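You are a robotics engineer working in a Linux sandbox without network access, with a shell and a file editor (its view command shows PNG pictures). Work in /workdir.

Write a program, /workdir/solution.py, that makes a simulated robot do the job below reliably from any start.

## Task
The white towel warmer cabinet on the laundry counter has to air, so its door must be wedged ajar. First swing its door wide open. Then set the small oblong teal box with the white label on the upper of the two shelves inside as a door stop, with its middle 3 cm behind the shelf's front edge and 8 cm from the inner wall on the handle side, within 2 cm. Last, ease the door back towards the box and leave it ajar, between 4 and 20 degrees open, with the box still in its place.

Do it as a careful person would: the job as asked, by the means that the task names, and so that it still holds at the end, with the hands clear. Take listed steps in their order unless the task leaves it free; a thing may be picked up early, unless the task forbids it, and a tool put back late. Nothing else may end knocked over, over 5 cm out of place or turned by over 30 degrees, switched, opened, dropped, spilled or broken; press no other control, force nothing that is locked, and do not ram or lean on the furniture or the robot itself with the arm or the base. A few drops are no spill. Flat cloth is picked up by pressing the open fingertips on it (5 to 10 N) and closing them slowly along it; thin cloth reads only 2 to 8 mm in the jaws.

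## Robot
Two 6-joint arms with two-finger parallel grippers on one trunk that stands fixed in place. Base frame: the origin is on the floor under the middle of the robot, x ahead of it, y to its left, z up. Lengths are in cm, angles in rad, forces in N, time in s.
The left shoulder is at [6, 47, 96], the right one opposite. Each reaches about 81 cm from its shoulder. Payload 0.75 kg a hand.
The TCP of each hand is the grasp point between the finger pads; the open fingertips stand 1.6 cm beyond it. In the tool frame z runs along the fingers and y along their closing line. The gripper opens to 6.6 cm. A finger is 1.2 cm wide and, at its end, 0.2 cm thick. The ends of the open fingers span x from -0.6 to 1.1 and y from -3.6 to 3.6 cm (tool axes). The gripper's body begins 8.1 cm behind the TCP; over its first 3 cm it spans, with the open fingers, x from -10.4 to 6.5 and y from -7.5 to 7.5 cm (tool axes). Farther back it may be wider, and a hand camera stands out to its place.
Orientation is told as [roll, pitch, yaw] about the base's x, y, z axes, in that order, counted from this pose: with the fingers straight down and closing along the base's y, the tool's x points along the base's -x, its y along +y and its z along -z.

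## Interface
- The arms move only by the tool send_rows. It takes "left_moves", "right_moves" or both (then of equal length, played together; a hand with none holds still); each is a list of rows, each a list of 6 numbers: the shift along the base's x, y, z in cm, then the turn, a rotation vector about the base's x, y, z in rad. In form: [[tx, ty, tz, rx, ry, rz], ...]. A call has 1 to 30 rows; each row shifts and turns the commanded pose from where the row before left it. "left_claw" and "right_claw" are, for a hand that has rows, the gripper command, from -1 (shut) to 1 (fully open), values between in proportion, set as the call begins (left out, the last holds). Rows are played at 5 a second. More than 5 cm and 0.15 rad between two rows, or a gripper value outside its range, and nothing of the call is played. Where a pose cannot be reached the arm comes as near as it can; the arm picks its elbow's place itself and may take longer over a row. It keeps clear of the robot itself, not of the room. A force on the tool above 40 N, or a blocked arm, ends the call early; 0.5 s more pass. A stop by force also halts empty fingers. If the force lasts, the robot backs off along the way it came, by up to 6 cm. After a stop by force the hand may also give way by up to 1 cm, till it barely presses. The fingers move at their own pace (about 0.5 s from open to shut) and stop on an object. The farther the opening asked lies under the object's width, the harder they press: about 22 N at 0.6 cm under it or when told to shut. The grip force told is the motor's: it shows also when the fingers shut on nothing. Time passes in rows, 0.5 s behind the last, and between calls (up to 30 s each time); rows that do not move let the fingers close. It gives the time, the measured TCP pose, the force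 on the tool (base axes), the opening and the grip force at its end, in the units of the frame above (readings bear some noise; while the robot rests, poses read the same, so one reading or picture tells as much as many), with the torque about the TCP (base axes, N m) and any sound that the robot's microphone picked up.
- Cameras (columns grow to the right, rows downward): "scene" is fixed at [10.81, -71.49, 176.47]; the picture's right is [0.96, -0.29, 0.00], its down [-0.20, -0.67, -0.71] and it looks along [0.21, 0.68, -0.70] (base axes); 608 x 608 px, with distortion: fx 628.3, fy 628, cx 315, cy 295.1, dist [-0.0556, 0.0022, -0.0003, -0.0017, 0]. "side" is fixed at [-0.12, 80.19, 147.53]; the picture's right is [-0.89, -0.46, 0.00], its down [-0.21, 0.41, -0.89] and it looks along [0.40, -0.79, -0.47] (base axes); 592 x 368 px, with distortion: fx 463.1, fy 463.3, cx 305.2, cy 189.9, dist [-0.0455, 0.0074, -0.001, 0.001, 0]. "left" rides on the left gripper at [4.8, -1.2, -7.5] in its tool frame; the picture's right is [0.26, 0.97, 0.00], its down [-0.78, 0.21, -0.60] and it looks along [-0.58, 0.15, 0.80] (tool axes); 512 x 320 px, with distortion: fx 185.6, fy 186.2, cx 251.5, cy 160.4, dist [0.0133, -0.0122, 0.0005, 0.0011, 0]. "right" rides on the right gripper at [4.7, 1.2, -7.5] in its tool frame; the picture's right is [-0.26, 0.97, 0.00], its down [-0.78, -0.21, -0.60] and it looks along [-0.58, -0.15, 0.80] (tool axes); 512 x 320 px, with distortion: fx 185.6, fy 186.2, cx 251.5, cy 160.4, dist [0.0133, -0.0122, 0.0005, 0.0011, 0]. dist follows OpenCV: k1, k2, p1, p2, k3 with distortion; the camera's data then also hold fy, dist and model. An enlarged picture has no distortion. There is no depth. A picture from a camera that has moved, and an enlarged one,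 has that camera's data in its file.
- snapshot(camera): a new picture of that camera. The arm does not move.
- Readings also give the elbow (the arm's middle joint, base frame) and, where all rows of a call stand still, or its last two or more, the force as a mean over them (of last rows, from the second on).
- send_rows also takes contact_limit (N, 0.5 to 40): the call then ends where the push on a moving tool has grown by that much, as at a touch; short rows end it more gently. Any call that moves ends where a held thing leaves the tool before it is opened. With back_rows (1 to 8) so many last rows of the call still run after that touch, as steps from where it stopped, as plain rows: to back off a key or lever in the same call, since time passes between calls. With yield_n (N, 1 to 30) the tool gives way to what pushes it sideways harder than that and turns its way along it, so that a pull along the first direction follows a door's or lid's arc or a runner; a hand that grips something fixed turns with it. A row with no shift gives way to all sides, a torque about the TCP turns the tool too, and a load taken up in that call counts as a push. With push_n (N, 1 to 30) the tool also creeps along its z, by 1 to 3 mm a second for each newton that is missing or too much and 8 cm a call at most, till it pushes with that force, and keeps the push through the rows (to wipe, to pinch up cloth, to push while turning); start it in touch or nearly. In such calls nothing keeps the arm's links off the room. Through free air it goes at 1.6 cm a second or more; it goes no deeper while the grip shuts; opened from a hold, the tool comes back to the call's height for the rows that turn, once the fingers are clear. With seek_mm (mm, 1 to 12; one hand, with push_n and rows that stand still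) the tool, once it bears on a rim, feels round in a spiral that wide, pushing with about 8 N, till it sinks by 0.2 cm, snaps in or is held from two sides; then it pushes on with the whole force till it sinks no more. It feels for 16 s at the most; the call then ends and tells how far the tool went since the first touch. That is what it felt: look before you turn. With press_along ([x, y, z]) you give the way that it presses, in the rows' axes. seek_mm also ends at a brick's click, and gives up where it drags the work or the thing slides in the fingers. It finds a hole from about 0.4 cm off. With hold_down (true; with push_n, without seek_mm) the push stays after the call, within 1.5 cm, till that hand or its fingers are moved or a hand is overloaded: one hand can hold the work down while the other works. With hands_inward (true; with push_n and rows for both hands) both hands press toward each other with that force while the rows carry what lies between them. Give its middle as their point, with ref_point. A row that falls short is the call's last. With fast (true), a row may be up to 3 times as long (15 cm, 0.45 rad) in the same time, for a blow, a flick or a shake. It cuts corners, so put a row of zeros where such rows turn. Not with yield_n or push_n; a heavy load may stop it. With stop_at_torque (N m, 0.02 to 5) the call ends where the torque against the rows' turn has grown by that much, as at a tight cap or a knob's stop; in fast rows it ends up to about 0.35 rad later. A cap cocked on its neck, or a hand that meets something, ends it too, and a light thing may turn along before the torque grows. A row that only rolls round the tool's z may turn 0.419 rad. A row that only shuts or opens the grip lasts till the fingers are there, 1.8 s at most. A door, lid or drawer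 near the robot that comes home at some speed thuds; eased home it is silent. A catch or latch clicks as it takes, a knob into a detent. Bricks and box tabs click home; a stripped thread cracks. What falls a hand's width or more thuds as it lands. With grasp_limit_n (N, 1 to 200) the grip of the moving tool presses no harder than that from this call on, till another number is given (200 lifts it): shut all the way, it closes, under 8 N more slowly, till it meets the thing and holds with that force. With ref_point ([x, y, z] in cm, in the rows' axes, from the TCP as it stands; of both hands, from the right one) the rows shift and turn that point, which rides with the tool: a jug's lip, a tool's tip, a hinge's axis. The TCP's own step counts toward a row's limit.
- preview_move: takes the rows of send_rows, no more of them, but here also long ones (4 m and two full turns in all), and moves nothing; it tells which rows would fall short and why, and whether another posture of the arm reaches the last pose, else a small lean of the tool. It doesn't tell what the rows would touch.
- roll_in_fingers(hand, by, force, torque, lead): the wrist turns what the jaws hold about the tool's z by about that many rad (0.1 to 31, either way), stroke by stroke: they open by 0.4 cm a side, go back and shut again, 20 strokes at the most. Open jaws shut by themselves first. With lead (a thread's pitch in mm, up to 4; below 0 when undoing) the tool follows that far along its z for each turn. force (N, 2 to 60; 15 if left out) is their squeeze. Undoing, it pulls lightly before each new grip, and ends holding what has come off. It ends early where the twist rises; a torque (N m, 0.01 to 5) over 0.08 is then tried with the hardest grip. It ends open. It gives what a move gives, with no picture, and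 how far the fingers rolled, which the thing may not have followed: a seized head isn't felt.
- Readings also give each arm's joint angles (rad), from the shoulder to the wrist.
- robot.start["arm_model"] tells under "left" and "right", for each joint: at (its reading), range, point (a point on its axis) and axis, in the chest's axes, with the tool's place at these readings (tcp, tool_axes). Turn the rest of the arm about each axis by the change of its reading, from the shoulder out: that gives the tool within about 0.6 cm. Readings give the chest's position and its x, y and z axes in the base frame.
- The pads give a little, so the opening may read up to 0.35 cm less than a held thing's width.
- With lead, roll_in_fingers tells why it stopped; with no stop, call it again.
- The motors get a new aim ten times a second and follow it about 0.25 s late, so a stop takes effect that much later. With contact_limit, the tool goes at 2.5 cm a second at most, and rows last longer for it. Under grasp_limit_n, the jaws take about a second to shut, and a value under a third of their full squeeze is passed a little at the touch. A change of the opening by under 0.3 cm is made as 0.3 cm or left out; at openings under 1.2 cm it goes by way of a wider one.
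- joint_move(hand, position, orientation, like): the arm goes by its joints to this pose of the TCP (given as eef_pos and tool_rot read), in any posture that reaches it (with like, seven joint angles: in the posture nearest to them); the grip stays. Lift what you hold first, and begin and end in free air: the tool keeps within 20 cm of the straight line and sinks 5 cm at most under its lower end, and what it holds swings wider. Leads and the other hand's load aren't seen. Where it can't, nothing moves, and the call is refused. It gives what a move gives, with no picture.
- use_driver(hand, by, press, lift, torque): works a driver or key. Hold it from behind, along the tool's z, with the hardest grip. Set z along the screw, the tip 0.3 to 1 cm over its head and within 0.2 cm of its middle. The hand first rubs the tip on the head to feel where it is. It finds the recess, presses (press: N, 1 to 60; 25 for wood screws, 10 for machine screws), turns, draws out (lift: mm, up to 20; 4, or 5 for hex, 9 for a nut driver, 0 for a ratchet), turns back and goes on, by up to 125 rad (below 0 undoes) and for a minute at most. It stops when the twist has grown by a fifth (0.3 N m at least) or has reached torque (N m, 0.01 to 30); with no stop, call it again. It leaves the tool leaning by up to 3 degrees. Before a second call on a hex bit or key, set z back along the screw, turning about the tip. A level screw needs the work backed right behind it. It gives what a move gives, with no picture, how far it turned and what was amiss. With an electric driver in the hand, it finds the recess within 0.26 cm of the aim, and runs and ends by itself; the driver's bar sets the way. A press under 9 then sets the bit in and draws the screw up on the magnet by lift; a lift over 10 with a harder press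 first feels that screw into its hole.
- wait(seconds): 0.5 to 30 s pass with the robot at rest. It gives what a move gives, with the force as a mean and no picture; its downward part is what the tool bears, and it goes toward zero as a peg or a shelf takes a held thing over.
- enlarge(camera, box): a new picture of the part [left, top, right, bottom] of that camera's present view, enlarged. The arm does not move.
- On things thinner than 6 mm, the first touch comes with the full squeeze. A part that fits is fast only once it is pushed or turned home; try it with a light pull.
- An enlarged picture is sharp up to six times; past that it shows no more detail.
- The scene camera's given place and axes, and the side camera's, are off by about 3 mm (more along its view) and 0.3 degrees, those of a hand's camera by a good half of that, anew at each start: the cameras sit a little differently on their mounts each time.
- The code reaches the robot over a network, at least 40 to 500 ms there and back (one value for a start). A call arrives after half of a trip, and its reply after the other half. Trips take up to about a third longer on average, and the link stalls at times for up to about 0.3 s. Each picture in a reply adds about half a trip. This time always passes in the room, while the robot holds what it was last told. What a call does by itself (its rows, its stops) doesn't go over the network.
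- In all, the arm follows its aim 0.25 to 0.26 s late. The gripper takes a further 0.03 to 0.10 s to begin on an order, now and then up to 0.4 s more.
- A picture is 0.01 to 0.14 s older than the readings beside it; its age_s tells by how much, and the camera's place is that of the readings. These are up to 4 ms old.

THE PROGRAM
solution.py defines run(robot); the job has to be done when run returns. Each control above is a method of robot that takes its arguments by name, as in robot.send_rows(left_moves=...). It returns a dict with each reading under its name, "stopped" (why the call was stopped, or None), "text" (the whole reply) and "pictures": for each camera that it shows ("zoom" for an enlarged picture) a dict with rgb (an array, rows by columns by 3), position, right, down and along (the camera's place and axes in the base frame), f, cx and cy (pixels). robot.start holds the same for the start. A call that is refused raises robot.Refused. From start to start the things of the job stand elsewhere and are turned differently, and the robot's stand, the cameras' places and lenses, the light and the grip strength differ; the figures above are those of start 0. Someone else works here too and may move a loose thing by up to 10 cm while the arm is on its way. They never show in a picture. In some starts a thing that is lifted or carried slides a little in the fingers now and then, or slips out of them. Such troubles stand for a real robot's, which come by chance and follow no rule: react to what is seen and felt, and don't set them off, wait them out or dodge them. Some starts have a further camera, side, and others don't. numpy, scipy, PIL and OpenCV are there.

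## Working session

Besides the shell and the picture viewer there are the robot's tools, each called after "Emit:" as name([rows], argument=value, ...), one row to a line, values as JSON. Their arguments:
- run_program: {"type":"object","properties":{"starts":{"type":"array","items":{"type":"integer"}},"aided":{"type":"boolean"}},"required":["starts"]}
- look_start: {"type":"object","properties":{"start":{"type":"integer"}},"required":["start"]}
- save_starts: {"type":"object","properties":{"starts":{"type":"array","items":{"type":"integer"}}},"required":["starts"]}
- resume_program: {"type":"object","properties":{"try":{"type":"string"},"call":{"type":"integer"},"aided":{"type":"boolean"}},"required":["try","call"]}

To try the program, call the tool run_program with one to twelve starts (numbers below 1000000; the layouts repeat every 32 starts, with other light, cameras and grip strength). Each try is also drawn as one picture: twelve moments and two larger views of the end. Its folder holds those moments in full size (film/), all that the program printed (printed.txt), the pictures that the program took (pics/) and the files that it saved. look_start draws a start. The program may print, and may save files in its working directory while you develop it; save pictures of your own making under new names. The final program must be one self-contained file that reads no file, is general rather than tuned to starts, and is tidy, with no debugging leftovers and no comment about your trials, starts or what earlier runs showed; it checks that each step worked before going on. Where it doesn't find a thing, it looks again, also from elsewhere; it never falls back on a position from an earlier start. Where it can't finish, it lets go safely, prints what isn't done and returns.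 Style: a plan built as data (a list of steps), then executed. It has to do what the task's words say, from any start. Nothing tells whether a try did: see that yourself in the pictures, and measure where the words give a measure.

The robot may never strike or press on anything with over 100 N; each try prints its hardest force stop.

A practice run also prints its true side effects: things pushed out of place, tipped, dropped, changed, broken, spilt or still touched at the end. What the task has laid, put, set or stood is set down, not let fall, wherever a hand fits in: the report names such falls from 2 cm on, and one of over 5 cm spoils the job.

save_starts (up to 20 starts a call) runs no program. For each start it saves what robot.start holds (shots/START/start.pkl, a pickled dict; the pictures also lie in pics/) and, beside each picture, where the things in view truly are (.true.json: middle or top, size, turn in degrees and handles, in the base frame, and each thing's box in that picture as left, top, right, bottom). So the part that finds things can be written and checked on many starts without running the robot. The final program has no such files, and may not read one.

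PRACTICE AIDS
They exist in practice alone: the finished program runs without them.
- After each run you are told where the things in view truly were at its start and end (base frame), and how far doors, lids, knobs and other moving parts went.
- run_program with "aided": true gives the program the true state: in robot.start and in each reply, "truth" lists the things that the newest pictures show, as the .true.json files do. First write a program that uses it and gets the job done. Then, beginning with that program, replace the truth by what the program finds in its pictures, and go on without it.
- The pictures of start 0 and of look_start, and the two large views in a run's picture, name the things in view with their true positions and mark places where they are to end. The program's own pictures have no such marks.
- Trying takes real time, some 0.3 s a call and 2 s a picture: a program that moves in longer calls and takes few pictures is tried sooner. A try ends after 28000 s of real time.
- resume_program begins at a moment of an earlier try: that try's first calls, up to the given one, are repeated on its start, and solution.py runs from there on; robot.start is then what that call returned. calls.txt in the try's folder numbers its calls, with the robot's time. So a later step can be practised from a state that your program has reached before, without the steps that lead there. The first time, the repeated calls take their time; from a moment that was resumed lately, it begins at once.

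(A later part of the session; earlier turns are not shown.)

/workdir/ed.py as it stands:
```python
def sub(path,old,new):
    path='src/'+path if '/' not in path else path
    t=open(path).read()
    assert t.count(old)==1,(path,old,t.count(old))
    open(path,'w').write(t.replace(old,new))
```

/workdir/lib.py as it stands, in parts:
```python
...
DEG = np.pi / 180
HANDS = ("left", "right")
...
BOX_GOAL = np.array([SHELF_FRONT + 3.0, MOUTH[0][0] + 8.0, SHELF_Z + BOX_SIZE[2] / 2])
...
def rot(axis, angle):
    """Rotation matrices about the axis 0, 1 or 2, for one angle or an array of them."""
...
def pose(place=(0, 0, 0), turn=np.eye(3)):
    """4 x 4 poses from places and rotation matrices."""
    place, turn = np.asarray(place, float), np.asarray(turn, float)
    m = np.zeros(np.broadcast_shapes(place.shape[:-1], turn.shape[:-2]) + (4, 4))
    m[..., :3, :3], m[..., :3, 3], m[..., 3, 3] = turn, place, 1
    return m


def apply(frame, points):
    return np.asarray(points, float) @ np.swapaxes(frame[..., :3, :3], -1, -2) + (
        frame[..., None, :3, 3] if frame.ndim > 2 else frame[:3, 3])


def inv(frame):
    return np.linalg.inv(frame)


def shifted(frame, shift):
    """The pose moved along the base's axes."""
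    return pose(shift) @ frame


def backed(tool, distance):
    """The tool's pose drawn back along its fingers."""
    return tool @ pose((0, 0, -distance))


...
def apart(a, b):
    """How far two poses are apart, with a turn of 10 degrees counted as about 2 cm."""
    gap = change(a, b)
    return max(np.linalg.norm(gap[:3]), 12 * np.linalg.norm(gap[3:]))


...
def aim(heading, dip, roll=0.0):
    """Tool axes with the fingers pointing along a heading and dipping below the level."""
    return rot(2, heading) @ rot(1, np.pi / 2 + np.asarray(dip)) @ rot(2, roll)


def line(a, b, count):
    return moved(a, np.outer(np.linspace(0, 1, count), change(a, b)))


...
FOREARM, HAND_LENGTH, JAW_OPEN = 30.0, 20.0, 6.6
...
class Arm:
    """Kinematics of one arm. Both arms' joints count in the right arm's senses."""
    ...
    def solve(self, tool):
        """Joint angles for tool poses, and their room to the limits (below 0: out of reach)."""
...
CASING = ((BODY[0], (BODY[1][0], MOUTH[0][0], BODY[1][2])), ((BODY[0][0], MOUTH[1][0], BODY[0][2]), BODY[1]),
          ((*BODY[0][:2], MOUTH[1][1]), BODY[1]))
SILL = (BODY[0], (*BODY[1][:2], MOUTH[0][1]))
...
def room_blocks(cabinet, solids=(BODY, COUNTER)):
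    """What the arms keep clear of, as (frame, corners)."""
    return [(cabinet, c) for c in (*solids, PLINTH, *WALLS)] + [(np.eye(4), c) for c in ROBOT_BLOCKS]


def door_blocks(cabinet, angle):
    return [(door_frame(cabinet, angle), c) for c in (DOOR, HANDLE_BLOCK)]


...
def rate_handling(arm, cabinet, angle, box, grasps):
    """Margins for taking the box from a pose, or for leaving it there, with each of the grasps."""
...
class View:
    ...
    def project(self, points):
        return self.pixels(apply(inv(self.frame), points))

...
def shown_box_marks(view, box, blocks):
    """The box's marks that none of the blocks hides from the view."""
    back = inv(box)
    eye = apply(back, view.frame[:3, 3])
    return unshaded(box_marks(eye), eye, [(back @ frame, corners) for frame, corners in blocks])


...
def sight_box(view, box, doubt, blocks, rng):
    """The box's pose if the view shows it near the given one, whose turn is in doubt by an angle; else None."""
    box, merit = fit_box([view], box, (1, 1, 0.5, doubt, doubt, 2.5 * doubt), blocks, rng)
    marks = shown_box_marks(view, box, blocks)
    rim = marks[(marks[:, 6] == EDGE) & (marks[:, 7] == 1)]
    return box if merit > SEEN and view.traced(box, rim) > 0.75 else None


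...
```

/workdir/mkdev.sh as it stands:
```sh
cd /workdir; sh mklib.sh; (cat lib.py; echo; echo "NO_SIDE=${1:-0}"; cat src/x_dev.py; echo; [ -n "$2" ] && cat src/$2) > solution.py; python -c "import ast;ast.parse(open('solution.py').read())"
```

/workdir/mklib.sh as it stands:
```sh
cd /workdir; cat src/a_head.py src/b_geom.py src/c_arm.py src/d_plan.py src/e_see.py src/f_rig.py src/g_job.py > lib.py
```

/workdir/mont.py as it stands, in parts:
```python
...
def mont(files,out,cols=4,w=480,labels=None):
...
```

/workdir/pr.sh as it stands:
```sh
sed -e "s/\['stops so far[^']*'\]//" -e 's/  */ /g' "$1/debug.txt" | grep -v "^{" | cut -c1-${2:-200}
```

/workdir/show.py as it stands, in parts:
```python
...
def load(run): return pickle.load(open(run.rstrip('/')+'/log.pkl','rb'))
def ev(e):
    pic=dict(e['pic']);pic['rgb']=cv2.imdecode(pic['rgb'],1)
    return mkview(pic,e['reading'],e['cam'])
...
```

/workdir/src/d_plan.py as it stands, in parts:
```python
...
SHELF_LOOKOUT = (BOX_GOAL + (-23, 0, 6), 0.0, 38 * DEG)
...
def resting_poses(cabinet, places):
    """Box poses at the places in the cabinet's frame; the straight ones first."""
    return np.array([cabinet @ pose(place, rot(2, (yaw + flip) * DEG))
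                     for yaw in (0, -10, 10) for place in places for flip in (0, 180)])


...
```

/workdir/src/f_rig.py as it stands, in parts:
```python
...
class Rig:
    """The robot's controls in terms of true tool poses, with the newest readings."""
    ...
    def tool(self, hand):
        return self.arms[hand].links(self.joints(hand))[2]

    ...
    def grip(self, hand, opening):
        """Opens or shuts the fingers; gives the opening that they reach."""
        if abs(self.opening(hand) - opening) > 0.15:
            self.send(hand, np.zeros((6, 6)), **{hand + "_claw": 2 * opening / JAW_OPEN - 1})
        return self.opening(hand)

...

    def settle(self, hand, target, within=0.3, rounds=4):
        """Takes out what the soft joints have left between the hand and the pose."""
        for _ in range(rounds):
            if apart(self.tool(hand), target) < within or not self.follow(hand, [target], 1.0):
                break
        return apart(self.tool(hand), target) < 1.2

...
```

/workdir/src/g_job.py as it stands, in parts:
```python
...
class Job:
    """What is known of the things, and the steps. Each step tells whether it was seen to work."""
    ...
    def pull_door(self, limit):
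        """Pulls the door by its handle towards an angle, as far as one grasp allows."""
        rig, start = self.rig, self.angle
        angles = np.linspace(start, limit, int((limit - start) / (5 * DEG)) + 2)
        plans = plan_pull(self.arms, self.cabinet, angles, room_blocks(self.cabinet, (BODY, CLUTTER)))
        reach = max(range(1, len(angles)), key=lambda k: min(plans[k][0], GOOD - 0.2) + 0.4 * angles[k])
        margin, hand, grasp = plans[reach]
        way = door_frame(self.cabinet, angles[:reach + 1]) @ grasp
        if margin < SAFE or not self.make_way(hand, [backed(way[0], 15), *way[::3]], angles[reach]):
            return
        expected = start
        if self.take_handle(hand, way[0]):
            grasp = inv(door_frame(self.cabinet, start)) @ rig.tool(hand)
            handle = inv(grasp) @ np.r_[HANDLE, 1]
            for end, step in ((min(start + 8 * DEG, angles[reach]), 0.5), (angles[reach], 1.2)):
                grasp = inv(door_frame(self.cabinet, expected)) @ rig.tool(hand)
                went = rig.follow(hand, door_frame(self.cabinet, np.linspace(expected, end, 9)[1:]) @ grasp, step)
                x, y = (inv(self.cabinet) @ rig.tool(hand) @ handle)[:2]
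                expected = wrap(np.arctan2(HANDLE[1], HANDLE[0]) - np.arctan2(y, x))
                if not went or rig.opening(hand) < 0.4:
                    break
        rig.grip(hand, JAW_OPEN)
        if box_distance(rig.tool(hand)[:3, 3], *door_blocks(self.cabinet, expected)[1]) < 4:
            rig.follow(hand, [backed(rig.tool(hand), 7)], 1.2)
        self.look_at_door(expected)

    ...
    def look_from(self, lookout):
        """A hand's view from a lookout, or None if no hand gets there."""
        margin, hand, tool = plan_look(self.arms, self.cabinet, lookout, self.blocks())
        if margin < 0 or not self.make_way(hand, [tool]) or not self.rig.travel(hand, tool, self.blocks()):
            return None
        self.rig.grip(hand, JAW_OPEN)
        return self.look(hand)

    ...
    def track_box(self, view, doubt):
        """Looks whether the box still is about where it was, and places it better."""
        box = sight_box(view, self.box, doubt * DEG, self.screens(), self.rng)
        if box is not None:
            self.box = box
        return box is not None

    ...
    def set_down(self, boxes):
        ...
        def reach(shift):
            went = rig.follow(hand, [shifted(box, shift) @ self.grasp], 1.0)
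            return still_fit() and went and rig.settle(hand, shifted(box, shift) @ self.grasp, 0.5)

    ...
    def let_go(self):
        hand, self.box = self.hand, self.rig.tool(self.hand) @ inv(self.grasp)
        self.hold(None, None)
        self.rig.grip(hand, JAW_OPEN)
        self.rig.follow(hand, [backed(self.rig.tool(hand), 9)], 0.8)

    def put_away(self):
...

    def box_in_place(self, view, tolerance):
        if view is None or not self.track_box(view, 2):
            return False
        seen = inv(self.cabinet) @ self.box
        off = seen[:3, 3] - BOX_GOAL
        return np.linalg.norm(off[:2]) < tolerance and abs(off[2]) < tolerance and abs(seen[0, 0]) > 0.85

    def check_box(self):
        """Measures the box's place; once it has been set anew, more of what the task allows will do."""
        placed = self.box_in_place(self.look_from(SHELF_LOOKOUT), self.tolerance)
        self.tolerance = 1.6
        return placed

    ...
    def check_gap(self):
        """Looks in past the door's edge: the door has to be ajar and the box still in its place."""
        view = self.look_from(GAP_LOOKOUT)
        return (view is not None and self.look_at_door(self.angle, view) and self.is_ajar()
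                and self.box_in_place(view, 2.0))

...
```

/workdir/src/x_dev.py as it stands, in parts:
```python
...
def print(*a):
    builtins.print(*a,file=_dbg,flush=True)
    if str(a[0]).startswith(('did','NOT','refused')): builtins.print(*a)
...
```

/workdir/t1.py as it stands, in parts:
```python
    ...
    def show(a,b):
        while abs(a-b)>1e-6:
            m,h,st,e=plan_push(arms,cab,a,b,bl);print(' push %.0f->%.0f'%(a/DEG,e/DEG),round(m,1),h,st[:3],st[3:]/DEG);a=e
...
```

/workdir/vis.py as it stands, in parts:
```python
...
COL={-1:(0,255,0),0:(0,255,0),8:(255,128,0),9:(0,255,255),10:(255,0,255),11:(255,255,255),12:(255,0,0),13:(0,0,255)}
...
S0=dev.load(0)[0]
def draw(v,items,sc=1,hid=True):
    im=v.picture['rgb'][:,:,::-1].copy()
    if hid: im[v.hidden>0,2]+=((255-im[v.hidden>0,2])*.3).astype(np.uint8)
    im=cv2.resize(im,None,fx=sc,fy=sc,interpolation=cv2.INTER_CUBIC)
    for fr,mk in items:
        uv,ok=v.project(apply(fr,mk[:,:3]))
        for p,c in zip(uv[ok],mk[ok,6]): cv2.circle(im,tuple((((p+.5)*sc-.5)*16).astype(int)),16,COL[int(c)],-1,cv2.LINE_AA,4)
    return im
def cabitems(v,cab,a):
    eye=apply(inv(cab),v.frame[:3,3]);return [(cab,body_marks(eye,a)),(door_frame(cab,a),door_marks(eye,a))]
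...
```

```bash
cd /workdir && python rstat.py runs/021_*; for d in runs/021_*; do echo == $d; sh pr.sh $d 150 | sed -n '/done: look into/,/done: find the box/p' | grep -v "^ #"; sh pr.sh $d 150 | sed -n '/done: ease/,/done: check the door/p' | grep -v -E "^ #|done"; done
```

```text
021_start12 side cab ('160', '83') doorlead 39.0 derr 0.4 look 43 box [61, 64] sb 41 held [25, 48, 50] F 34 #49 r4.0>96 l3.4>24 r4.0>11 cpu 36
021_start16 side cab ('114', '114') doorlead 31.0 derr 2.1 look 43 box [63, 67] sb 120 held [26, 43, 47] F 30 #46 r4.0>96 l3.3>24 r4.0>11 cpu 31
021_start20 side cab ('161', '161') doorlead 28.0 derr 0.5 look 45 box [59, 65] sb 11 held [27, 41, 44] F 32 #52 r4.0>96 l3.4>24 r4.0>11 cpu 44
021_start21 side cab ('193', '193') doorlead 34.0 derr 0.8 look 48 box [64, 67] sb 159 held [25, 49, 50] F 38 #52 r4.0>96 l3.5>37 r3.2>11 cpu 31
021_start23 side cab ('169', '169') doorlead 28.0 derr 0.8 look 44 box [55, 65] sb 12 held [25, 50, 52] F 34 #50 r4.0>96 l3.5>24 r4.0>11 cpu 42
021_start26 side cab ('113', '113') doorlead 39.0 derr 0.9 look 46 box [62, 65] sb 122 held [25, 49, 50] F 29 #49 r4.0>96 l3.5>31 r3.2>11 cpu 41
021_start27 side cab ('163', '103') doorlead 44.0 derr 1.2 look 46 box [65, 72] sb 27 held [26, 48, 52] F 33 #49 r4.0>96 l3.5>37 r3.5>11 cpu 36
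021_start29 side cab ('195', '85') doorlead 27.0 derr 1.8 look 69 box [57, 58] sb 63 held [22, 46, 46] F 31 #12 l3.5>96 l2.4>11 cpu 39
021_start5 side cab ('200', '200') doorlead 30.0 derr 1.0 look 69 box [63, 65] sb 17 held [24, 49, 50] F 30 #9 l3.5>96 l2.1>11 cpu 38
021_start8 side cab ('99', '48') doorlead 26.0 derr 1.3 look 56 box [43, 64] sb 100 held [25, 46, 47] F 32 #49 l3.8>96 l3.2>11 cpu 25
== runs/021_start12
done: look into the open cabinet
 door #30 96.0 lead 69 expected 96.0 true 96.4
 search box #30 (array([ 46.01, -24.75, 83.7 ]), 0, 0) merit 41 ([46.1, -25.2, 83.7], -90.0, 0)
 look #32 [-0.21 0.01 0.16] [0.1 0.3 0.3] merit 56
 door #33 96.0 lead 74 expected 96.0 true 96.4
 search box #33 (array([ 46.16, -25. , 83.21]), 0, 1) merit 244 ([46.1, -25.2, 83.7], -90.0, 0)
done: find the box
 look #83 [0.01 0.01 0.05] [ 0.2 0. -0.3] merit 136
 door #84 11.0 lead 156 expected 11.0 true 11.3
 box #84 [ 66.62 -10.06 103.26] yaw 8.9 pitch 1.8 merit 71 traced 0.93 ([67.0, -11.4, 103.5], -89.0, 0)
== runs/021_start16
done: look into the open cabinet
 door #30 96.0 lead 59 expected 96.0 true 98.1
 search box #30 (array([ 45.55, -25.95, 83.49]), -179, 0) merit 120 ([44.0, -27.3, 83.7], -90.0, 0)
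done: find the box
 look #80 [-0.1 0.27 0.07] [ 0.5 -0.3 -0.2] merit 133
 door #81 10.5 lead 152 expected 11.5 true 10.7
 box #81 [ 69.11 -9.09 103.19] yaw 0.7 pitch 0.3 merit 72 traced 0.96 ([67.2, -11.3, 103.5], -90.0, 0)
== runs/021_start20
done: look into the open cabinet
 door #31 96.0 lead 71 expected 96.0 true 95.9
 search box #31 (array([ 44.96, -15.41, 83.75]), -1, 0) merit 11 ([44.8, -26.6, 83.7], -90.0, 0)
 look #33 [-0.22 -0.1 0.34] [ 0.2 0.5 -0.4] merit 59
 door #34 96.0 lead 67 expected 96.0 true 95.9
 search box #34 (array([ 44.06, -26.28, 83.62]), 0, 0) merit 243 ([44.8, -26.6, 83.7], -90.0, 0)
done: find the box
 look #85 [-0.01 0.13 -0.05] [ 0.9 -0.1 0.6] merit 135
 door #86 10.5 lead 171 expected 11.0 true 10.7
 box #86 [ 65.81 -10.2 103.26] yaw 12.0 pitch 2.7 merit 66 traced 0.96 ([67.1, -11.2, 103.5], -89.0, 0)
== runs/021_start21
done: look into the open cabinet
 door #31 96.5 lead 34 expected 96.5 true 96.8
 search box #31 (array([ 49.51, -31.06, 83.39]), 0, 0) merit 159 ([49.4, -31.5, 83.7], -90.0, 0)
done: find the box
 look #83 [ 0.01 0.05 -0. ] [ 0.3 -0.4 0.2] merit 135
 door #84 11.0 lead 121 expected 11.0 true 11.3
 box #84 [ 71.73 -15.96 103.28] yaw 4.6 pitch 1.4 merit 76 traced 0.95 ([72.0, -16.9, 103.5], -92.0, 0)
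== runs/021_start23
done: look into the open cabinet
 door #30 95.5 lead 45 expected 95.5 true 96.3
 search box #30 (array([ 51.64, -25.15, 86.51]), 21, -90) merit 12 ([44.1, -28.7, 83.7], -90.0, 0)
 look #32 [-0.17 -0.1 0.33] [-0.1 -0.1 0.2] merit 63
 door #33 95.5 lead 47 expected 95.5 true 96.3
 search box #33 (array([ 43.87, -28.55, 83.34]), -1, 0) merit 215 ([44.1, -28.7, 83.7], -90.0, 0)
done: find the box
 look #85 [-0.01 -0.26 0.03] [ 0.5 -0.1 -0. ] merit 127
 door #86 11.0 lead 156 expected 11.0 true 11.3
 box #86 [ 66.62 -10.68 103.28] yaw 4.3 pitch 0.6 merit 74 traced 0.93 ([66.7, -11.4, 103.5], -90.0, 0)
== runs/021_start26
done: look into the open cabinet
 door #31 96.0 lead 57 expected 96.0 true 95.6
 search box #31 (array([ 42.48, -26.09, 83.58]), 0, -1) merit 122 ([43.2, -25.0, 83.7], -90.0, 0)
done: find the box
 look #81 [-0.02 -0.17 -0.03] [ 0.6 -0.4 0.3] merit 132
 door #82 11.5 lead 132 expected 11.5 true 11.5
 box #82 [ 65.55 -12.02 103.28] yaw 8.7 pitch 1.4 merit 79 traced 0.90 ([66.8, -11.5, 103.5], -90.0, 0)
== runs/021_start27
done: look into the open cabinet
 door #30 95.5 lead 50 expected 96.0 true 96.7
 search box #30 (array([ 46.85, -26.01, 83.7 ]), 0, 0) merit 27 ([46.7, -26.1, 83.7], -90.0, 0)
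 look #32 [-0.14 0.18 0.11] [ 0.4 -0.1 -0.3] merit 59
 door #33 96.0 lead 52 expected 95.5 true 96.7
 search box #33 (array([ 46.9 , -26.22, 83.19]), -1, 0) merit 266 ([46.7, -26.1, 83.7], -90.0, 0)
done: find the box
 look #83 [-0.1 -0.12 -0.31] [ 0.1 -0.2 -0.3] merit 141
 door #84 10.5 lead 165 expected 10.5 true 10.4
 box #84 [ 67.95 -10.94 103.52] yaw -3.6 pitch -0.4 merit 72 traced 0.96 ([67.1, -11.1, 103.5], -90.0, 0)
== runs/021_start29
done: look into the open cabinet
 door #32 96.0 lead 59 expected 96.0 true 94.9
 search box #32 (array([44.18, -0.65, 83.67]), -2, 0) merit 63 ([43.6, -0.5, 83.7], -90.0, 0)
 look #34 [-0.03 -0.09 0.43] [-0.2 0. -0.1] merit 103
 door #35 96.0 lead 61 expected 96.0 true 94.9
 search box #35 (array([44.64, -0.62, 83.16]), 1, 0) merit 115 ([43.6, -0.5, 83.7], -90.0, 0)
done: find the box
 look #79 [ 1.32 -0.34 0.31] [ 0.6 -1. 1.5] merit 135
 door #80 10.0 lead 92 expected 11.0 true 9.9
 box #80 [ 68.5 14.37 103.4 ] yaw 0.1 pitch 0.1 merit 73 traced 0.93 ([67.0, 14.0, 103.5], -88.0, 0)
== runs/021_start5
done: look into the open cabinet
 door #30 96.0 lead 32 expected 96.0 true 97.0
 search box #30 (array([44.37, -1.98, 83.71]), 16, 0) merit 17 ([45.7, -3.4, 83.7], -90.0, 0)
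 look #32 [-0.13 0.28 0.16] [ 0.1 -0. -0.2] merit 108
 door #33 96.5 lead 39 expected 96.0 true 97.0
 search box #33 (array([45.77, -2.54, 83.35]), -1, 0) merit 137 ([45.7, -3.4, 83.7], -90.0, 0)
done: find the box
 look #77 [0.54 0.73 0.08] [ 1.8 1.7 -0.7] merit 134
 door #78 11.5 lead 102 expected 11.0 true 11.5
 box #78 [ 66.53 15.34 103.42] yaw 8.0 pitch 1.7 merit 77 traced 0.89 ([66.8, 13.7, 103.5], -90.0, 0)
== runs/021_start8
done: look into the open cabinet
 door #30 96.0 lead 32 expected 96.0 true 97.3
 search box #30 (array([49.04, -3.16, 83.58]), 0, 0) merit 100 ([49.1, -2.7, 83.7], -90.0, 0)
done: find the box
 look #74 [-0.37 0.37 0.58] [ 1. -2.1 -2. ] merit 131
 door #75 10.5 lead 153 expected 10.5 true 10.7
 box #75 [ 71.26 14.62 103.34] yaw 4.6 pitch 2.5 merit 67 traced 0.91 ([72.0, 13.8, 103.5], -100.0, 0)
```

```bash
cd /workdir && python - <<'EOF'
from show import *
ims=[];labs=[]
for d,n in (('021_start20',85),('021_start12',83),('021_start8',74),('021_start27',83)):
    e=[e for e in load('runs/'+d) if e['n']==n][0];v,g=ev(e);sc=4
    im=draw(v,[],sc,False)
    cab=[f for f in e['fits'] if f[0]=='cab'][-1]
    for kind,vf,fr,a,m in e['fits'][1:]:
        v.frame=vf
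        scr=room_blocks(cab[2],(*CASING,SILL))+door_blocks(cab[2],cab[3])[:1]
        for f,mk in (cabitems(v,fr,a) if kind=='cab' else [(fr,shown_box_marks(v,fr,scr))]):
            uv,ok=v.project(apply(f,mk[:,:3]))
            for p,c in zip(uv[ok],mk[ok,6]):
                if c in(-1,10): cv2.circle(im,tuple((((p+.5)*sc-.5)*16).astype(int)),20,COL[int(c)] if kind=='cab' else (0,255,255),-1,cv2.LINE_AA,4)
    c=(v.project(fr[None,:3,3])[0][0]*sc).astype(int)
    ims.append(im[max(c[1]-300,0):c[1]+300,max(c[0]-450,0):c[0]+450]);labs.append(d)
mont(ims,'v/show.png',2,900,labs)
EOF
```

```text
(no output)
```

View /workdir/v/show.png

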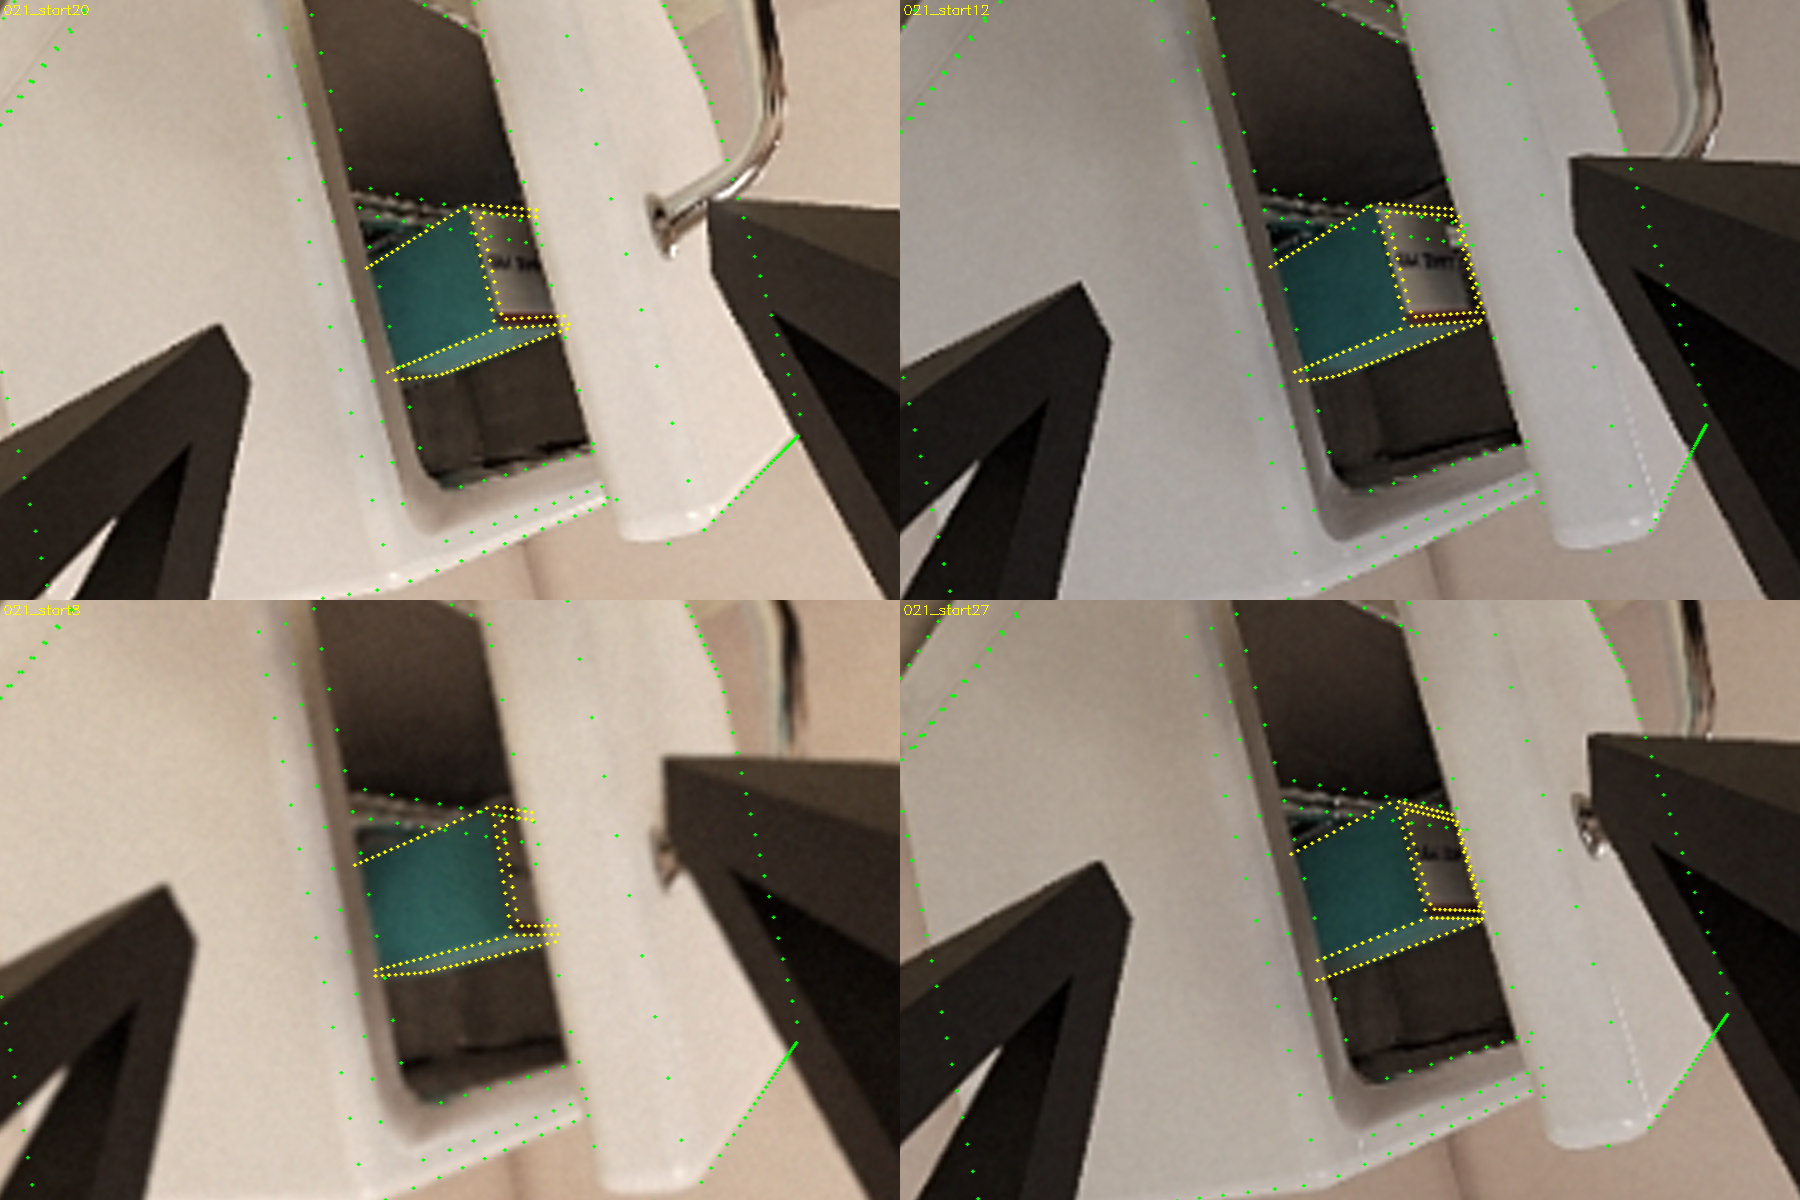

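```bash
cd /workdir && cat > t16.py <<'EOF'
from show import *
import glob
np.set_printoptions(suppress=True,linewidth=200,precision=2)
rng=np.random.default_rng(0)
for d in sorted(glob.glob('runs/021_*')):
    L=[e for e in load(d) if e['cam'] in HANDS]
    prev=[f for f in L[-2]['fits'] if f[0]=='box'][-1][2]
    e=L[-1];v,g=ev(e);cab=[f for f in e['fits'] if f[0]=='cab'][-1];v.frame=e['fits'][-1][1]
    scr=room_blocks(cab[2],(*CASING,SILL))+door_blocks(cab[2],cab[3])[:1]
    b=sight_box(v,prev,0.3*DEG,scr,rng)
    print(d,'front',apply(inv(cab[2]),prev[:3,3])-BOX_GOAL,'gap',apply(inv(cab[2]),b[:3,3])-BOX_GOAL,'was',apply(inv(cab[2]),e['fits'][-1][2][:3,3])-BOX_GOAL)
arms={h:Arm(h,S0) for h in HANDS}
for piv,h in (((59.9,19.8),'right'),((64.9,14.8),'right'),((59.9,44.8),'left'),((64.9,44.8),'left')):
    cab=pose((*piv,0))
    for dip in (35,40):
        gr=pose((-3.5,0,-.2),aim(0,dip*DEG))
        out=[]
        for yaw in (-15,-10,-5,0,5,10,15):
            b=cab@pose(BOX_GOAL,rot(2,yaw*DEG))
            out.append('%d: m%.1f q%.2f'%(yaw,rate_handling(arms[h],cab,96*DEG,b,gr[None])[0],arms[h].solve(b@gr)[0][2]))
        print(piv,dip,' | '.join(out))
EOF
python t16.py;  for d in runs/021_start21 runs/021_start12; do sh pr.sh $d 150 | sed -n '/done: pick/,/done: set/p'; done
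```

```text
runs/021_start12 front [ 0.04 -0.47 -0.22] gap [ 0.19 -0.03 -0.22] was [-0.18  0.61 -0.29]
runs/021_start16 front [-0.06 -0.19 -0.28] gap [ 0.5  -0.23 -0.33] was [ 0.65  0.1  -0.36]
runs/021_start20 front [-0.1  -0.16 -0.29] gap [ 0.66  0.07 -0.28] was [-0.36  0.57 -0.29]
runs/021_start21 front [-0.05 -0.77 -0.05] gap [-0.06 -0.7  -0.16] was [-0.1  -0.18 -0.27]
runs/021_start23 front [-0.46 -0.31 -0.09] gap [-0.25 -0.22 -0.21] was [-0.22  0.22 -0.27]
runs/021_start26 front [-0.26 -0.38 -0.08] gap [ 0.08 -0.26 -0.23] was [-0.48  0.21 -0.27]
runs/021_start27 front [-0.05 -0.16 -0.22] gap [ 0.52  0.28 -0.06] was [ 0.82  0.17 -0.03]
runs/021_start29 front [ 0.09  0.03 -0.25] gap [ 0.54  0.52 -0.19] was [ 0.63  0.54 -0.15]
runs/021_start5 front [-0.07 -0.37 -0.31] gap [ 0.05 -0.1  -0.09] was [-0.38  0.57 -0.13]
runs/021_start8 front [-0.03 -0.21 -0.15] gap [-0.55  0.65 -0.16] was [-0.69  0.94 -0.21]
(59.9, 19.8) 35 -15: m-2.2 q0.20 | -10: m-2.2 q0.46 | -5: m2.1 q0.69 | 0: m2.2 q0.82 | 5: m2.0 q0.92 | 10: m1.4 q1.00 | 15: m0.7 q1.06
(59.9, 19.8) 40 -15: m-2.2 q0.20 | -10: m-2.2 q0.20 | -5: m-2.2 q0.49 | 0: m1.3 q0.68 | 5: m1.2 q0.79 | 10: m1.1 q0.88 | 15: m0.5 q0.94
(64.9, 14.8) 35 -15: m-2.2 q0.20 | -10: m-2.2 q0.20 | -5: m-0.1 q0.58 | 0: m2.2 q0.73 | 5: m2.0 q0.82 | 10: m1.4 q0.89 | 15: m0.7 q0.94
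(64.9, 14.8) 40 -15: m-2.2 q0.20 | -10: m-2.2 q0.20 | -5: m-2.2 q0.20 | 0: m-2.2 q0.52 | 5: m1.2 q0.66 | 10: m1.1 q0.74 | 15: m0.5 q0.79
(59.9, 44.8) 35 -15: m1.6 q1.18 | -10: m1.9 q1.13 | -5: m2.1 q1.07 | 0: m2.2 q1.00 | 5: m2.0 q0.90 | 10: m1.4 q0.77 | 15: m-0.1 q0.58
(59.9, 44.8) 40 -15: m0.9 q1.07 | -10: m1.1 q1.03 | -5: m1.2 q0.96 | 0: m1.3 q0.88 | 5: m1.2 q0.77 | 10: m1.1 q0.62 | 15: m-2.2 q0.32
(64.9, 44.8) 35 -15: m1.6 q0.84 | -10: m1.9 q0.79 | -5: m2.1 q0.70 | 0: m-0.4 q0.56 | 5: m-2.2 q0.20 | 10: m-2.2 q0.20 | 15: m-2.2 q0.20
(64.9, 44.8) 40 -15: m0.9 q0.67 | -10: m1.1 q0.60 | -5: m-2.2 q0.47 | 0: m-2.2 q0.20 | 5: m-2.2 q0.20 | 10: m-2.2 q0.20 | 15: m-2.2 q0.20
done: pick up the box
 #44 t94 r 14 [ 54.8 -15.1 106.8] F [-10 -12 -3] w 5.55 22.1 [ 0.8 0.3 1.4 -0.9 0.8 1.2] 
 held #45 [-3.16 -0. -0.23] dip 36.5 -> [ 58.56 -15.63 106.67] yaw 0.1 pitch -1.9 merit 49 ([58.5, -16.1, 106.8], -91.0, 1)
 #46 t96 r 1 [ 54.7 -15.1 106.4] F [-3 -3 1] w 5.55 22.4 [ 0.8 0.3 1.4 -0.9 0.8 1.2] 
 #47 t99 r 14 [ 68.6 -15.3 105.5] F [-23 -16 -9] w 5.55 21.8 [ 0.6 0.9 0.5 -0.6 1. 0.7] 
 held #48 [-3.19 -0. -0.21] dip 36.7 -> [ 72.2 -15.65 105.16] yaw 0.4 pitch 0.7 merit 50 ([72.2, -16.0, 105.2], -91.0, 2)
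 #49 t102 r 1 [ 68.7 -15.4 104.1] F [21 14 2] w 5.55 22.2 [ 0.6 0.9 0.5 -0.6 1. 0.7] 
 #50 t103 r 3 [ 68.4 -15.6 105.4] F [11 7 -4] w 5.55 22.1 [ 0.6 0.9 0.5 -0.6 1. 0.7] 
 #51 t104 r 1 [ 68.3 -15.4 106.2] F [15 10 -2] w 5.55 21.8 [ 0.6 0.8 0.5 -0.6 1. 0.7] 
 #52 t105 r 2 [ 68.2 -15.3 104.7] F [31 21 4] w 5.55 22.4 [ 0.6 0.8 0.6 -0.6 0.9 0.7] 
 held #53 [-3.11 0. -0.23] dip 38.0 -> [ 71.7 -15.7 104.43] yaw 0.2 pitch -1.1 merit 50 ([71.8, -16.1, 104.5], -91.0, 0)
 #54 t108 r 2 [ 68.1 -15.4 103.8] F [23 18 1] w 5.55 21.5 [ 0.6 0.8 0.6 -0.6 0.9 0.7] 
 #55 t109 r 1 [ 68.2 -15.6 104.3] F [-13 -8 -8] w 5.55 21.9 [ 0.6 0.8 0.6 -0.6 0.9 0.7] 
 #56 t111 r 6 [ 68.2 -15.6 104.7] F [-9 -6 -5] w 6.61 0.0 [ 0.6 0.8 0.6 -0.6 0.9 0.7] 
 #57 t114 r 12 [ 61.4 -15.6 109.8] F [22 15 4] w 6.61 0.1 [ 0.7 0.5 1. -0.7 0.9 0.8] 
done: set the box on the upper shelf
done: pick up the box
 #46 t100 r 13 [ 50.9 -11.9 105.5] F [-11 -16 -6] w 5.52 33.4 [ 0.9 0.4 1.4 -0.9 1. 1.3] 
 held #47 [-3.54 -0. -0.39] dip 35.2 -> [ 53.74 -10.43 106.58] yaw -0.2 pitch -0.9 merit 54 ([53.6, -10.9, 106.5], -89.0, 1)
 #48 t102 r 1 [ 50.8 -11.9 105.4] F [ 0 -3 1] w 5.52 33.2 [ 0.9 0.4 1.4 -0.9 1. 1.3] 
 #49 t106 r 14 [ 63.5 -11.9 103.8] F [-24 -22 -9] w 5.52 33.2 [ 0.7 0.8 0.7 -0.7 1. 0.9] 
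 held #50 [-3.52 -0. -0.37] dip 35.6 -> [ 66.47 -10.46 105. ] yaw 0.4 pitch 0.3 merit 50 ([66.4, -11.1, 104.9], -88.0, 1)
 #51 t108 r 1 [ 63.9 -12. 104.7] F [-18 -16 -7] w 5.52 32.9 [ 0.7 0.8 0.7 -0.7 1. 0.9] 
 #52 t109 r 2 [ 64. -12.1 103.2] F [11 10 6] w 5.52 32.9 [ 0.7 0.8 0.7 -0.7 1. 0.9] 
 held #53 [-3.51 -0. -0.18] dip 35.5 -> [ 66.95 -10.68 104.29] yaw -0.1 pitch 0.2 merit 48 ([66.9, -11.4, 104.1], -89.0, 1)
 #54 t112 r 2 [ 64.1 -12.2 102.4] F [20 19 11] w 5.52 33.2 [ 0.7 0.8 0.8 -0.7 1. 0.9] 
 #55 t114 r 6 [ 64.1 -12.1 102.3] F [14 12 5] w 6.6 0.1 [ 0.7 0.8 0.8 -0.7 1. 0.9] 
 #56 t118 r 12 [ 57. -11.9 106.3] F [20 17 3] w 6.6 0.0 [ 0.8 0.5 1.1 -0.8 1. 1. ] 
done: set the box on the upper shelf
```

```bash
cd /workdir && python - <<'EOF'
from ed import sub
sub('d_plan.py','for yaw in (0, -10, 10) for place','for yaw in (0, -5, 5, -10, 10) for place')
sub('g_job.py','''    def box_in_place(self, view, tolerance):
        if view is None or not self.track_box(view, 2):
''','''    def box_in_place(self, view, doubt, tolerance):
        if view is None or not self.track_box(view, doubt):
''')
sub('g_job.py','self.look_from(SHELF_LOOKOUT), self.tolerance)','self.look_from(SHELF_LOOKOUT), 2, self.tolerance)')
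sub('g_job.py','self.box_in_place(view, 2.0))','self.box_in_place(view, 0.3, 2.0))')
sub('g_job.py','''            went = rig.follow(hand, [shifted(box, shift) @ self.grasp], 1.0)
''','''            target = shifted(box, shift) @ self.grasp
            went = rig.follow(hand, [target], 1.0) or apart(rig.tool(hand), target) < 1.5
''')
sub('g_job.py','''        self.rig.follow(hand, [backed(self.rig.tool(hand), 9)], 0.8)
''','''        self.rig.draw_back(hand, 9)
''')
sub('g_job.py','''            rig.follow(hand, [backed(rig.tool(hand), 7)], 1.2)
''','''            rig.draw_back(hand, 7)
''')
sub('f_rig.py','''    def settle(self''','''    def draw_back(self, hand, distance):
        """Backs the hand away along its fingers, taking the move up again after a stop."""
        target = backed(self.tool(hand), distance)
        return any(self.follow(hand, [target], 1.0) for _ in range(3))

    def settle(self''')
EOF
cat > src/x_drop.py <<'EOF'
def hook(spy,J):
    import os
    rnd=np.random.default_rng(int.from_bytes(os.urandom(4),'big'))
    state=dict(left=3,at=None,on=False)
    sd=Job.set_down;fo=Rig.follow
    def set_down(s,boxes):
        state['on']=state['left']>0 and boxes[0][2,3]>100
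        state['at']=rnd.uniform(*DROP_RANGE)
        try: return sd(s,boxes)
        finally: state['on']=False
    def follow(s,hand,tools,step):
        j=J[0]
        if state['on'] and j.hand==hand:
            at=state['at'];part=None
            if len(tools)>5 and at<1: part=tools[:max(int(at*len(tools)),1)]
            elif len(tools)==1 and at>=1 and apart(s.tool(hand),tools[0])>8: part=[line(s.tool(hand),tools[0],21)[int((at-1)*20)]]
            if part is not None:
                fo(s,hand,part,step);state['on']=False;state['left']-=1
                print('DROP at %.2f'%at,apply(inv(j.cabinet),(s.tool(hand)@inv(j.grasp))[:3,3]).round(1))
                s.grip(hand,JAW_OPEN);s.grip(hand,0.0);return False
        return fo(s,hand,tools,step)
    Job.set_down=set_down;Rig.follow=follow
DROP_RANGE=(0.3,2.0)
EOF
sh mkdev.sh 0 x_drop.py
```

```text
(no output)
```

Emit:
run_program(starts=[0,1,2,3,7,8], aided=true)

```text
start 0: the program ran to its end; ended at 313 s after 161 calls; force stops 0; side effects: none; picture: runs/022_start0/film.png
truly, at the start (base frame, cm): towel warmer door middle [61.3, 23.9, 100.9], turned to 0.0 degrees (shut 0.0, open 110.0); slide box middle [44.0, -0.8, 83.7], turned -90.0 degrees
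truly, at the end (base frame, cm): towel warmer door middle [57.2, 24.0, 100.9], turned to 11.3 degrees (shut 0.0, open 110.0); slide box middle [66.8, 13.9, 103.5], turned -90.0 degrees; top towel warmer shelf top [75.8, 24.0, 100.8], turned -90.0 degrees; dish cloth middle [77.1, 23.8, 115.1], its own corners [[67.7, 33.7, 115.1], [67.1, 14.9, 115.1], [86.0, 14.3, 115.2], [86.5, 33.0, 115.2]], 100% lying open; towel warmer switch middle [61.4, 9.0, 84.4], turned to -7.0 degrees (shut -7.0, open 7.0)
truly, parts that move: towel warmer door turns from 0 (shut) to 110 (open) degrees: 0 at the start, 0 to 97.7 on the way, 11.3 at the end; towel warmer switch turns from -7 (shut) to 7 (open) degrees: -7 at the start, -7 to -7 on the way, -7 at the end; cleaning top drawer slides from 0 (shut) to 360 (open) mm: 0 at the start, 0 to 0 on the way, 0 at the end
did not work: set the box on the upper shelf
did not work: set the box on the upper shelf
did not work: set the box on the upper shelf

start 1: the program ran to its end; ended at 211 s after 103 calls; force stops 0; side effects: slide box tipped; slide box on the floor; slide box was dropped, not set down; picture: runs/022_start1/film.png
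truly, at the start (base frame, cm): towel warmer door middle [66.3, -6.1, 100.9], turned to 0.0 degrees (shut 0.0, open 110.0); slide box middle [48.3, -30.3, 83.7], turned -90.0 degrees
truly, at the end (base frame, cm): towel warmer door middle [44.0, 15.9, 100.9], turned to 96.9 degrees (shut 0.0, open 110.0); towel warmer switch middle [66.4, -21.0, 84.4], turned to -7.0 degrees (shut -7.0, open 7.0); dish cloth middle [82.1, -6.2, 115.1], its own corners [[72.7, 3.7, 115.1], [72.1, -15.1, 115.1], [91.0, -15.7, 115.2], [91.5, 3.0, 115.2]], 100% lying open
truly, parts that move: towel warmer door turns from 0 (shut) to 110 (open) degrees: 0 at the start, 0 to 96.9 on the way, 96.9 at the end; towel warmer switch turns from -7 (shut) to 7 (open) degrees: -7 at the start, -7 to -7 on the way, -7 at the end; cleaning top drawer slides from 0 (shut) to 360 (open) mm: 0 at the start, 0 to 0 on the way, 0 at the end
did not work: pick up the box
did not work: set the box on the upper shelf
did not work: find the box
did not work: find the box
NOT DONE: find the box; pick up the box; set the box on the upper shelf; have the door wide open; check the box's place; ease the door back until it is ajar; check the door and the box through the gap; clear the hands

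start 2: the program ran to its end; ended at 201 s after 118 calls; force stops 0; side effects: slide box tipped; slide box on the floor; slide box was dropped, not set down; picture: runs/022_start2/film.png
truly, at the start (base frame, cm): towel warmer door middle [61.3, -1.1, 100.9], turned to 0.0 degrees (shut 0.0, open 110.0); slide box middle [44.2, -27.8, 83.7], turned -90.0 degrees
truly, at the end (base frame, cm): towel warmer door middle [39.0, 20.8, 100.9], turned to 96.6 degrees (shut 0.0, open 110.0); top towel warmer shelf top [75.8, -1.0, 100.8], turned -90.0 degrees; towel warmer switch middle [61.3, -16.0, 84.4], turned to -7.0 degrees (shut -7.0, open 7.0); dish cloth middle [77.1, -1.3, 115.1], its own corners [[67.7, 8.6, 115.1], [67.1, -10.1, 115.1], [85.9, -10.8, 115.2], [86.5, 7.9, 115.2]], 100% lying open; cleaning top drawer middle [55.4, -14.5, 66.4], slid to 0.0 (shut 0.0, open 36.0)
truly, parts that move: towel warmer door turns from 0 (shut) to 110 (open) degrees: 0 at the start, 0 to 96.6 on the way, 96.6 at the end; towel warmer switch turns from -7 (shut) to 7 (open) degrees: -7 at the start, -7 to -7 on the way, -7 at the end; cleaning top drawer slides from 0 (shut) to 360 (open) mm: 0 at the start, 0 to 0 on the way, 0 at the end
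did not work: set the box on the upper shelf
did not work: set the box on the upper shelf
did not work: find the box
did not work: find the box
NOT DONE: find the box; pick up the box; set the box on the upper shelf; have the door wide open; check the box's place; ease the door back until it is ajar; check the door and the box through the gap; clear the hands

start 3: the program ran to its end; ended at 294 s after 164 calls; force stops 0; side effects: slide box was dropped, not set down; picture: runs/022_start3/film.png
truly, at the start (base frame, cm): towel warmer door middle [61.3, -1.1, 100.9], turned to 0.0 degrees (shut 0.0, open 110.0); slide box middle [45.5, -28.1, 83.7], turned -90.0 degrees
truly, at the end (base frame, cm): towel warmer door middle [57.2, -1.0, 100.9], turned to 11.2 degrees (shut 0.0, open 110.0); slide box middle [66.9, -11.4, 103.5], turned -90.0 degrees; wrapped soap middle [61.2, -47.0, 82.4], turned -180.0 degrees; towel warmer switch middle [61.4, -16.0, 84.4], turned to -7.0 degrees (shut -7.0, open 7.0)
truly, parts that move: towel warmer door turns from 0 (shut) to 110 (open) degrees: 0 at the start, 0 to 95.8 on the way, 11.2 at the end; towel warmer switch turns from -7 (shut) to 7 (open) degrees: -7 at the start, -7 to -7 on the way, -7 at the end; cleaning top drawer slides from 0 (shut) to 360 (open) mm: 0 at the start, 0 to 0 on the way, 0 at the end
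did not work: set the box on the upper shelf
did not work: set the box on the upper shelf
did not work: set the box on the upper shelf

start 7: the program ran to its end; ended at 166 s after 97 calls; force stops 0; side effects: slide box tipped; slide box on the floor; slide box was dropped, not set down; picture: runs/022_start7/film.png
truly, at the start (base frame, cm): towel warmer door middle [61.3, 23.9, 100.9], turned to 0.0 degrees (shut 0.0, open 110.0); slide box middle [44.8, -2.2, 83.7], turned -90.0 degrees
truly, at the end (base frame, cm): towel warmer door middle [39.0, 46.0, 100.9], turned to 97.1 degrees (shut 0.0, open 110.0); top towel warmer shelf top [75.8, 24.0, 100.8], turned -90.0 degrees; wrapped soap middle [60.0, -23.9, 82.4], turned -180.0 degrees; towel warmer switch middle [61.4, 9.0, 84.4], turned to -7.0 degrees (shut -7.0, open 7.0); dish cloth middle [77.1, 23.8, 115.1], its own corners [[67.7, 33.7, 115.1], [67.1, 14.9, 115.1], [86.0, 14.3, 115.2], [86.5, 33.0, 115.2]], 100% lying open
truly, parts that move: towel warmer door turns from 0 (shut) to 110 (open) degrees: 0 at the start, 0 to 97.1 on the way, 97.1 at the end; towel warmer switch turns from -7 (shut) to 7 (open) degrees: -7 at the start, -7 to -7 on the way, -7 at the end; cleaning top drawer slides from 0 (shut) to 360 (open) mm: 0 at the start, 0 to 0 on the way, 0 at the end
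did not work: set the box on the upper shelf
did not work: find the box
did not work: find the box
NOT DONE: find the box; pick up the box; set the box on the upper shelf; have the door wide open; check the box's place; ease the door back until it is ajar; check the door and the box through the gap; clear the hands

start 8: the program ran to its end; ended at 234 s after 139 calls; force stops 0; side effects: slide box was dropped, not set down; slide box was let fall 18 cm into its place; picture: runs/022_start8/film.png
truly, at the start (base frame, cm): towel warmer door middle [66.3, 23.9, 100.9], turned to 0.0 degrees (shut 0.0, open 110.0); slide box middle [49.1, -2.7, 83.7], turned -90.0 degrees
truly, at the end (base frame, cm): towel warmer door middle [44.0, 46.0, 100.9], turned to 97.1 degrees (shut 0.0, open 110.0); slide box middle [60.0, 32.4, 83.7], turned 59.0 degrees; top towel warmer shelf top [80.8, 24.0, 100.8], turned -90.0 degrees; towel warmer switch middle [66.4, 9.0, 84.4], turned to -7.0 degrees (shut -7.0, open 7.0); wrapped soap middle [65.0, -22.0, 82.4], turned -180.0 degrees; cleaning top drawer middle [60.4, 10.5, 66.4], slid to 0.0 (shut 0.0, open 36.0)
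truly, parts that move: towel warmer door turns from 0 (shut) to 110 (open) degrees: 0 at the start, 0 to 97.1 on the way, 97.1 at the end; towel warmer switch turns from -7 (shut) to 7 (open) degrees: -7 at the start, -7 to -7 on the way, -7 at the end; cleaning top drawer slides from 0 (shut) to 360 (open) mm: 0 at the start, 0 to 0 on the way, 0 at the end; mending top drawer slides from 0 (shut) to 360 (open) mm: 0 at the start, 0 to 0 on the way, 0 at the end
did not work: pick up the box
did not work: set the box on the upper shelf
did not work: set the box on the upper shelf
did not work: pick up the box
did not work: pick up the box
did not work: pick up the box
did not work: pick up the box
did not work: pick up the box
did not work: pick up the box
did not work: pick up the box
NOT DONE: pick up the box; set the box on the upper shelf; have the door wide open; check the box's place; ease the door back until it is ajar; check the door and the box through the gap; clear the hands
```

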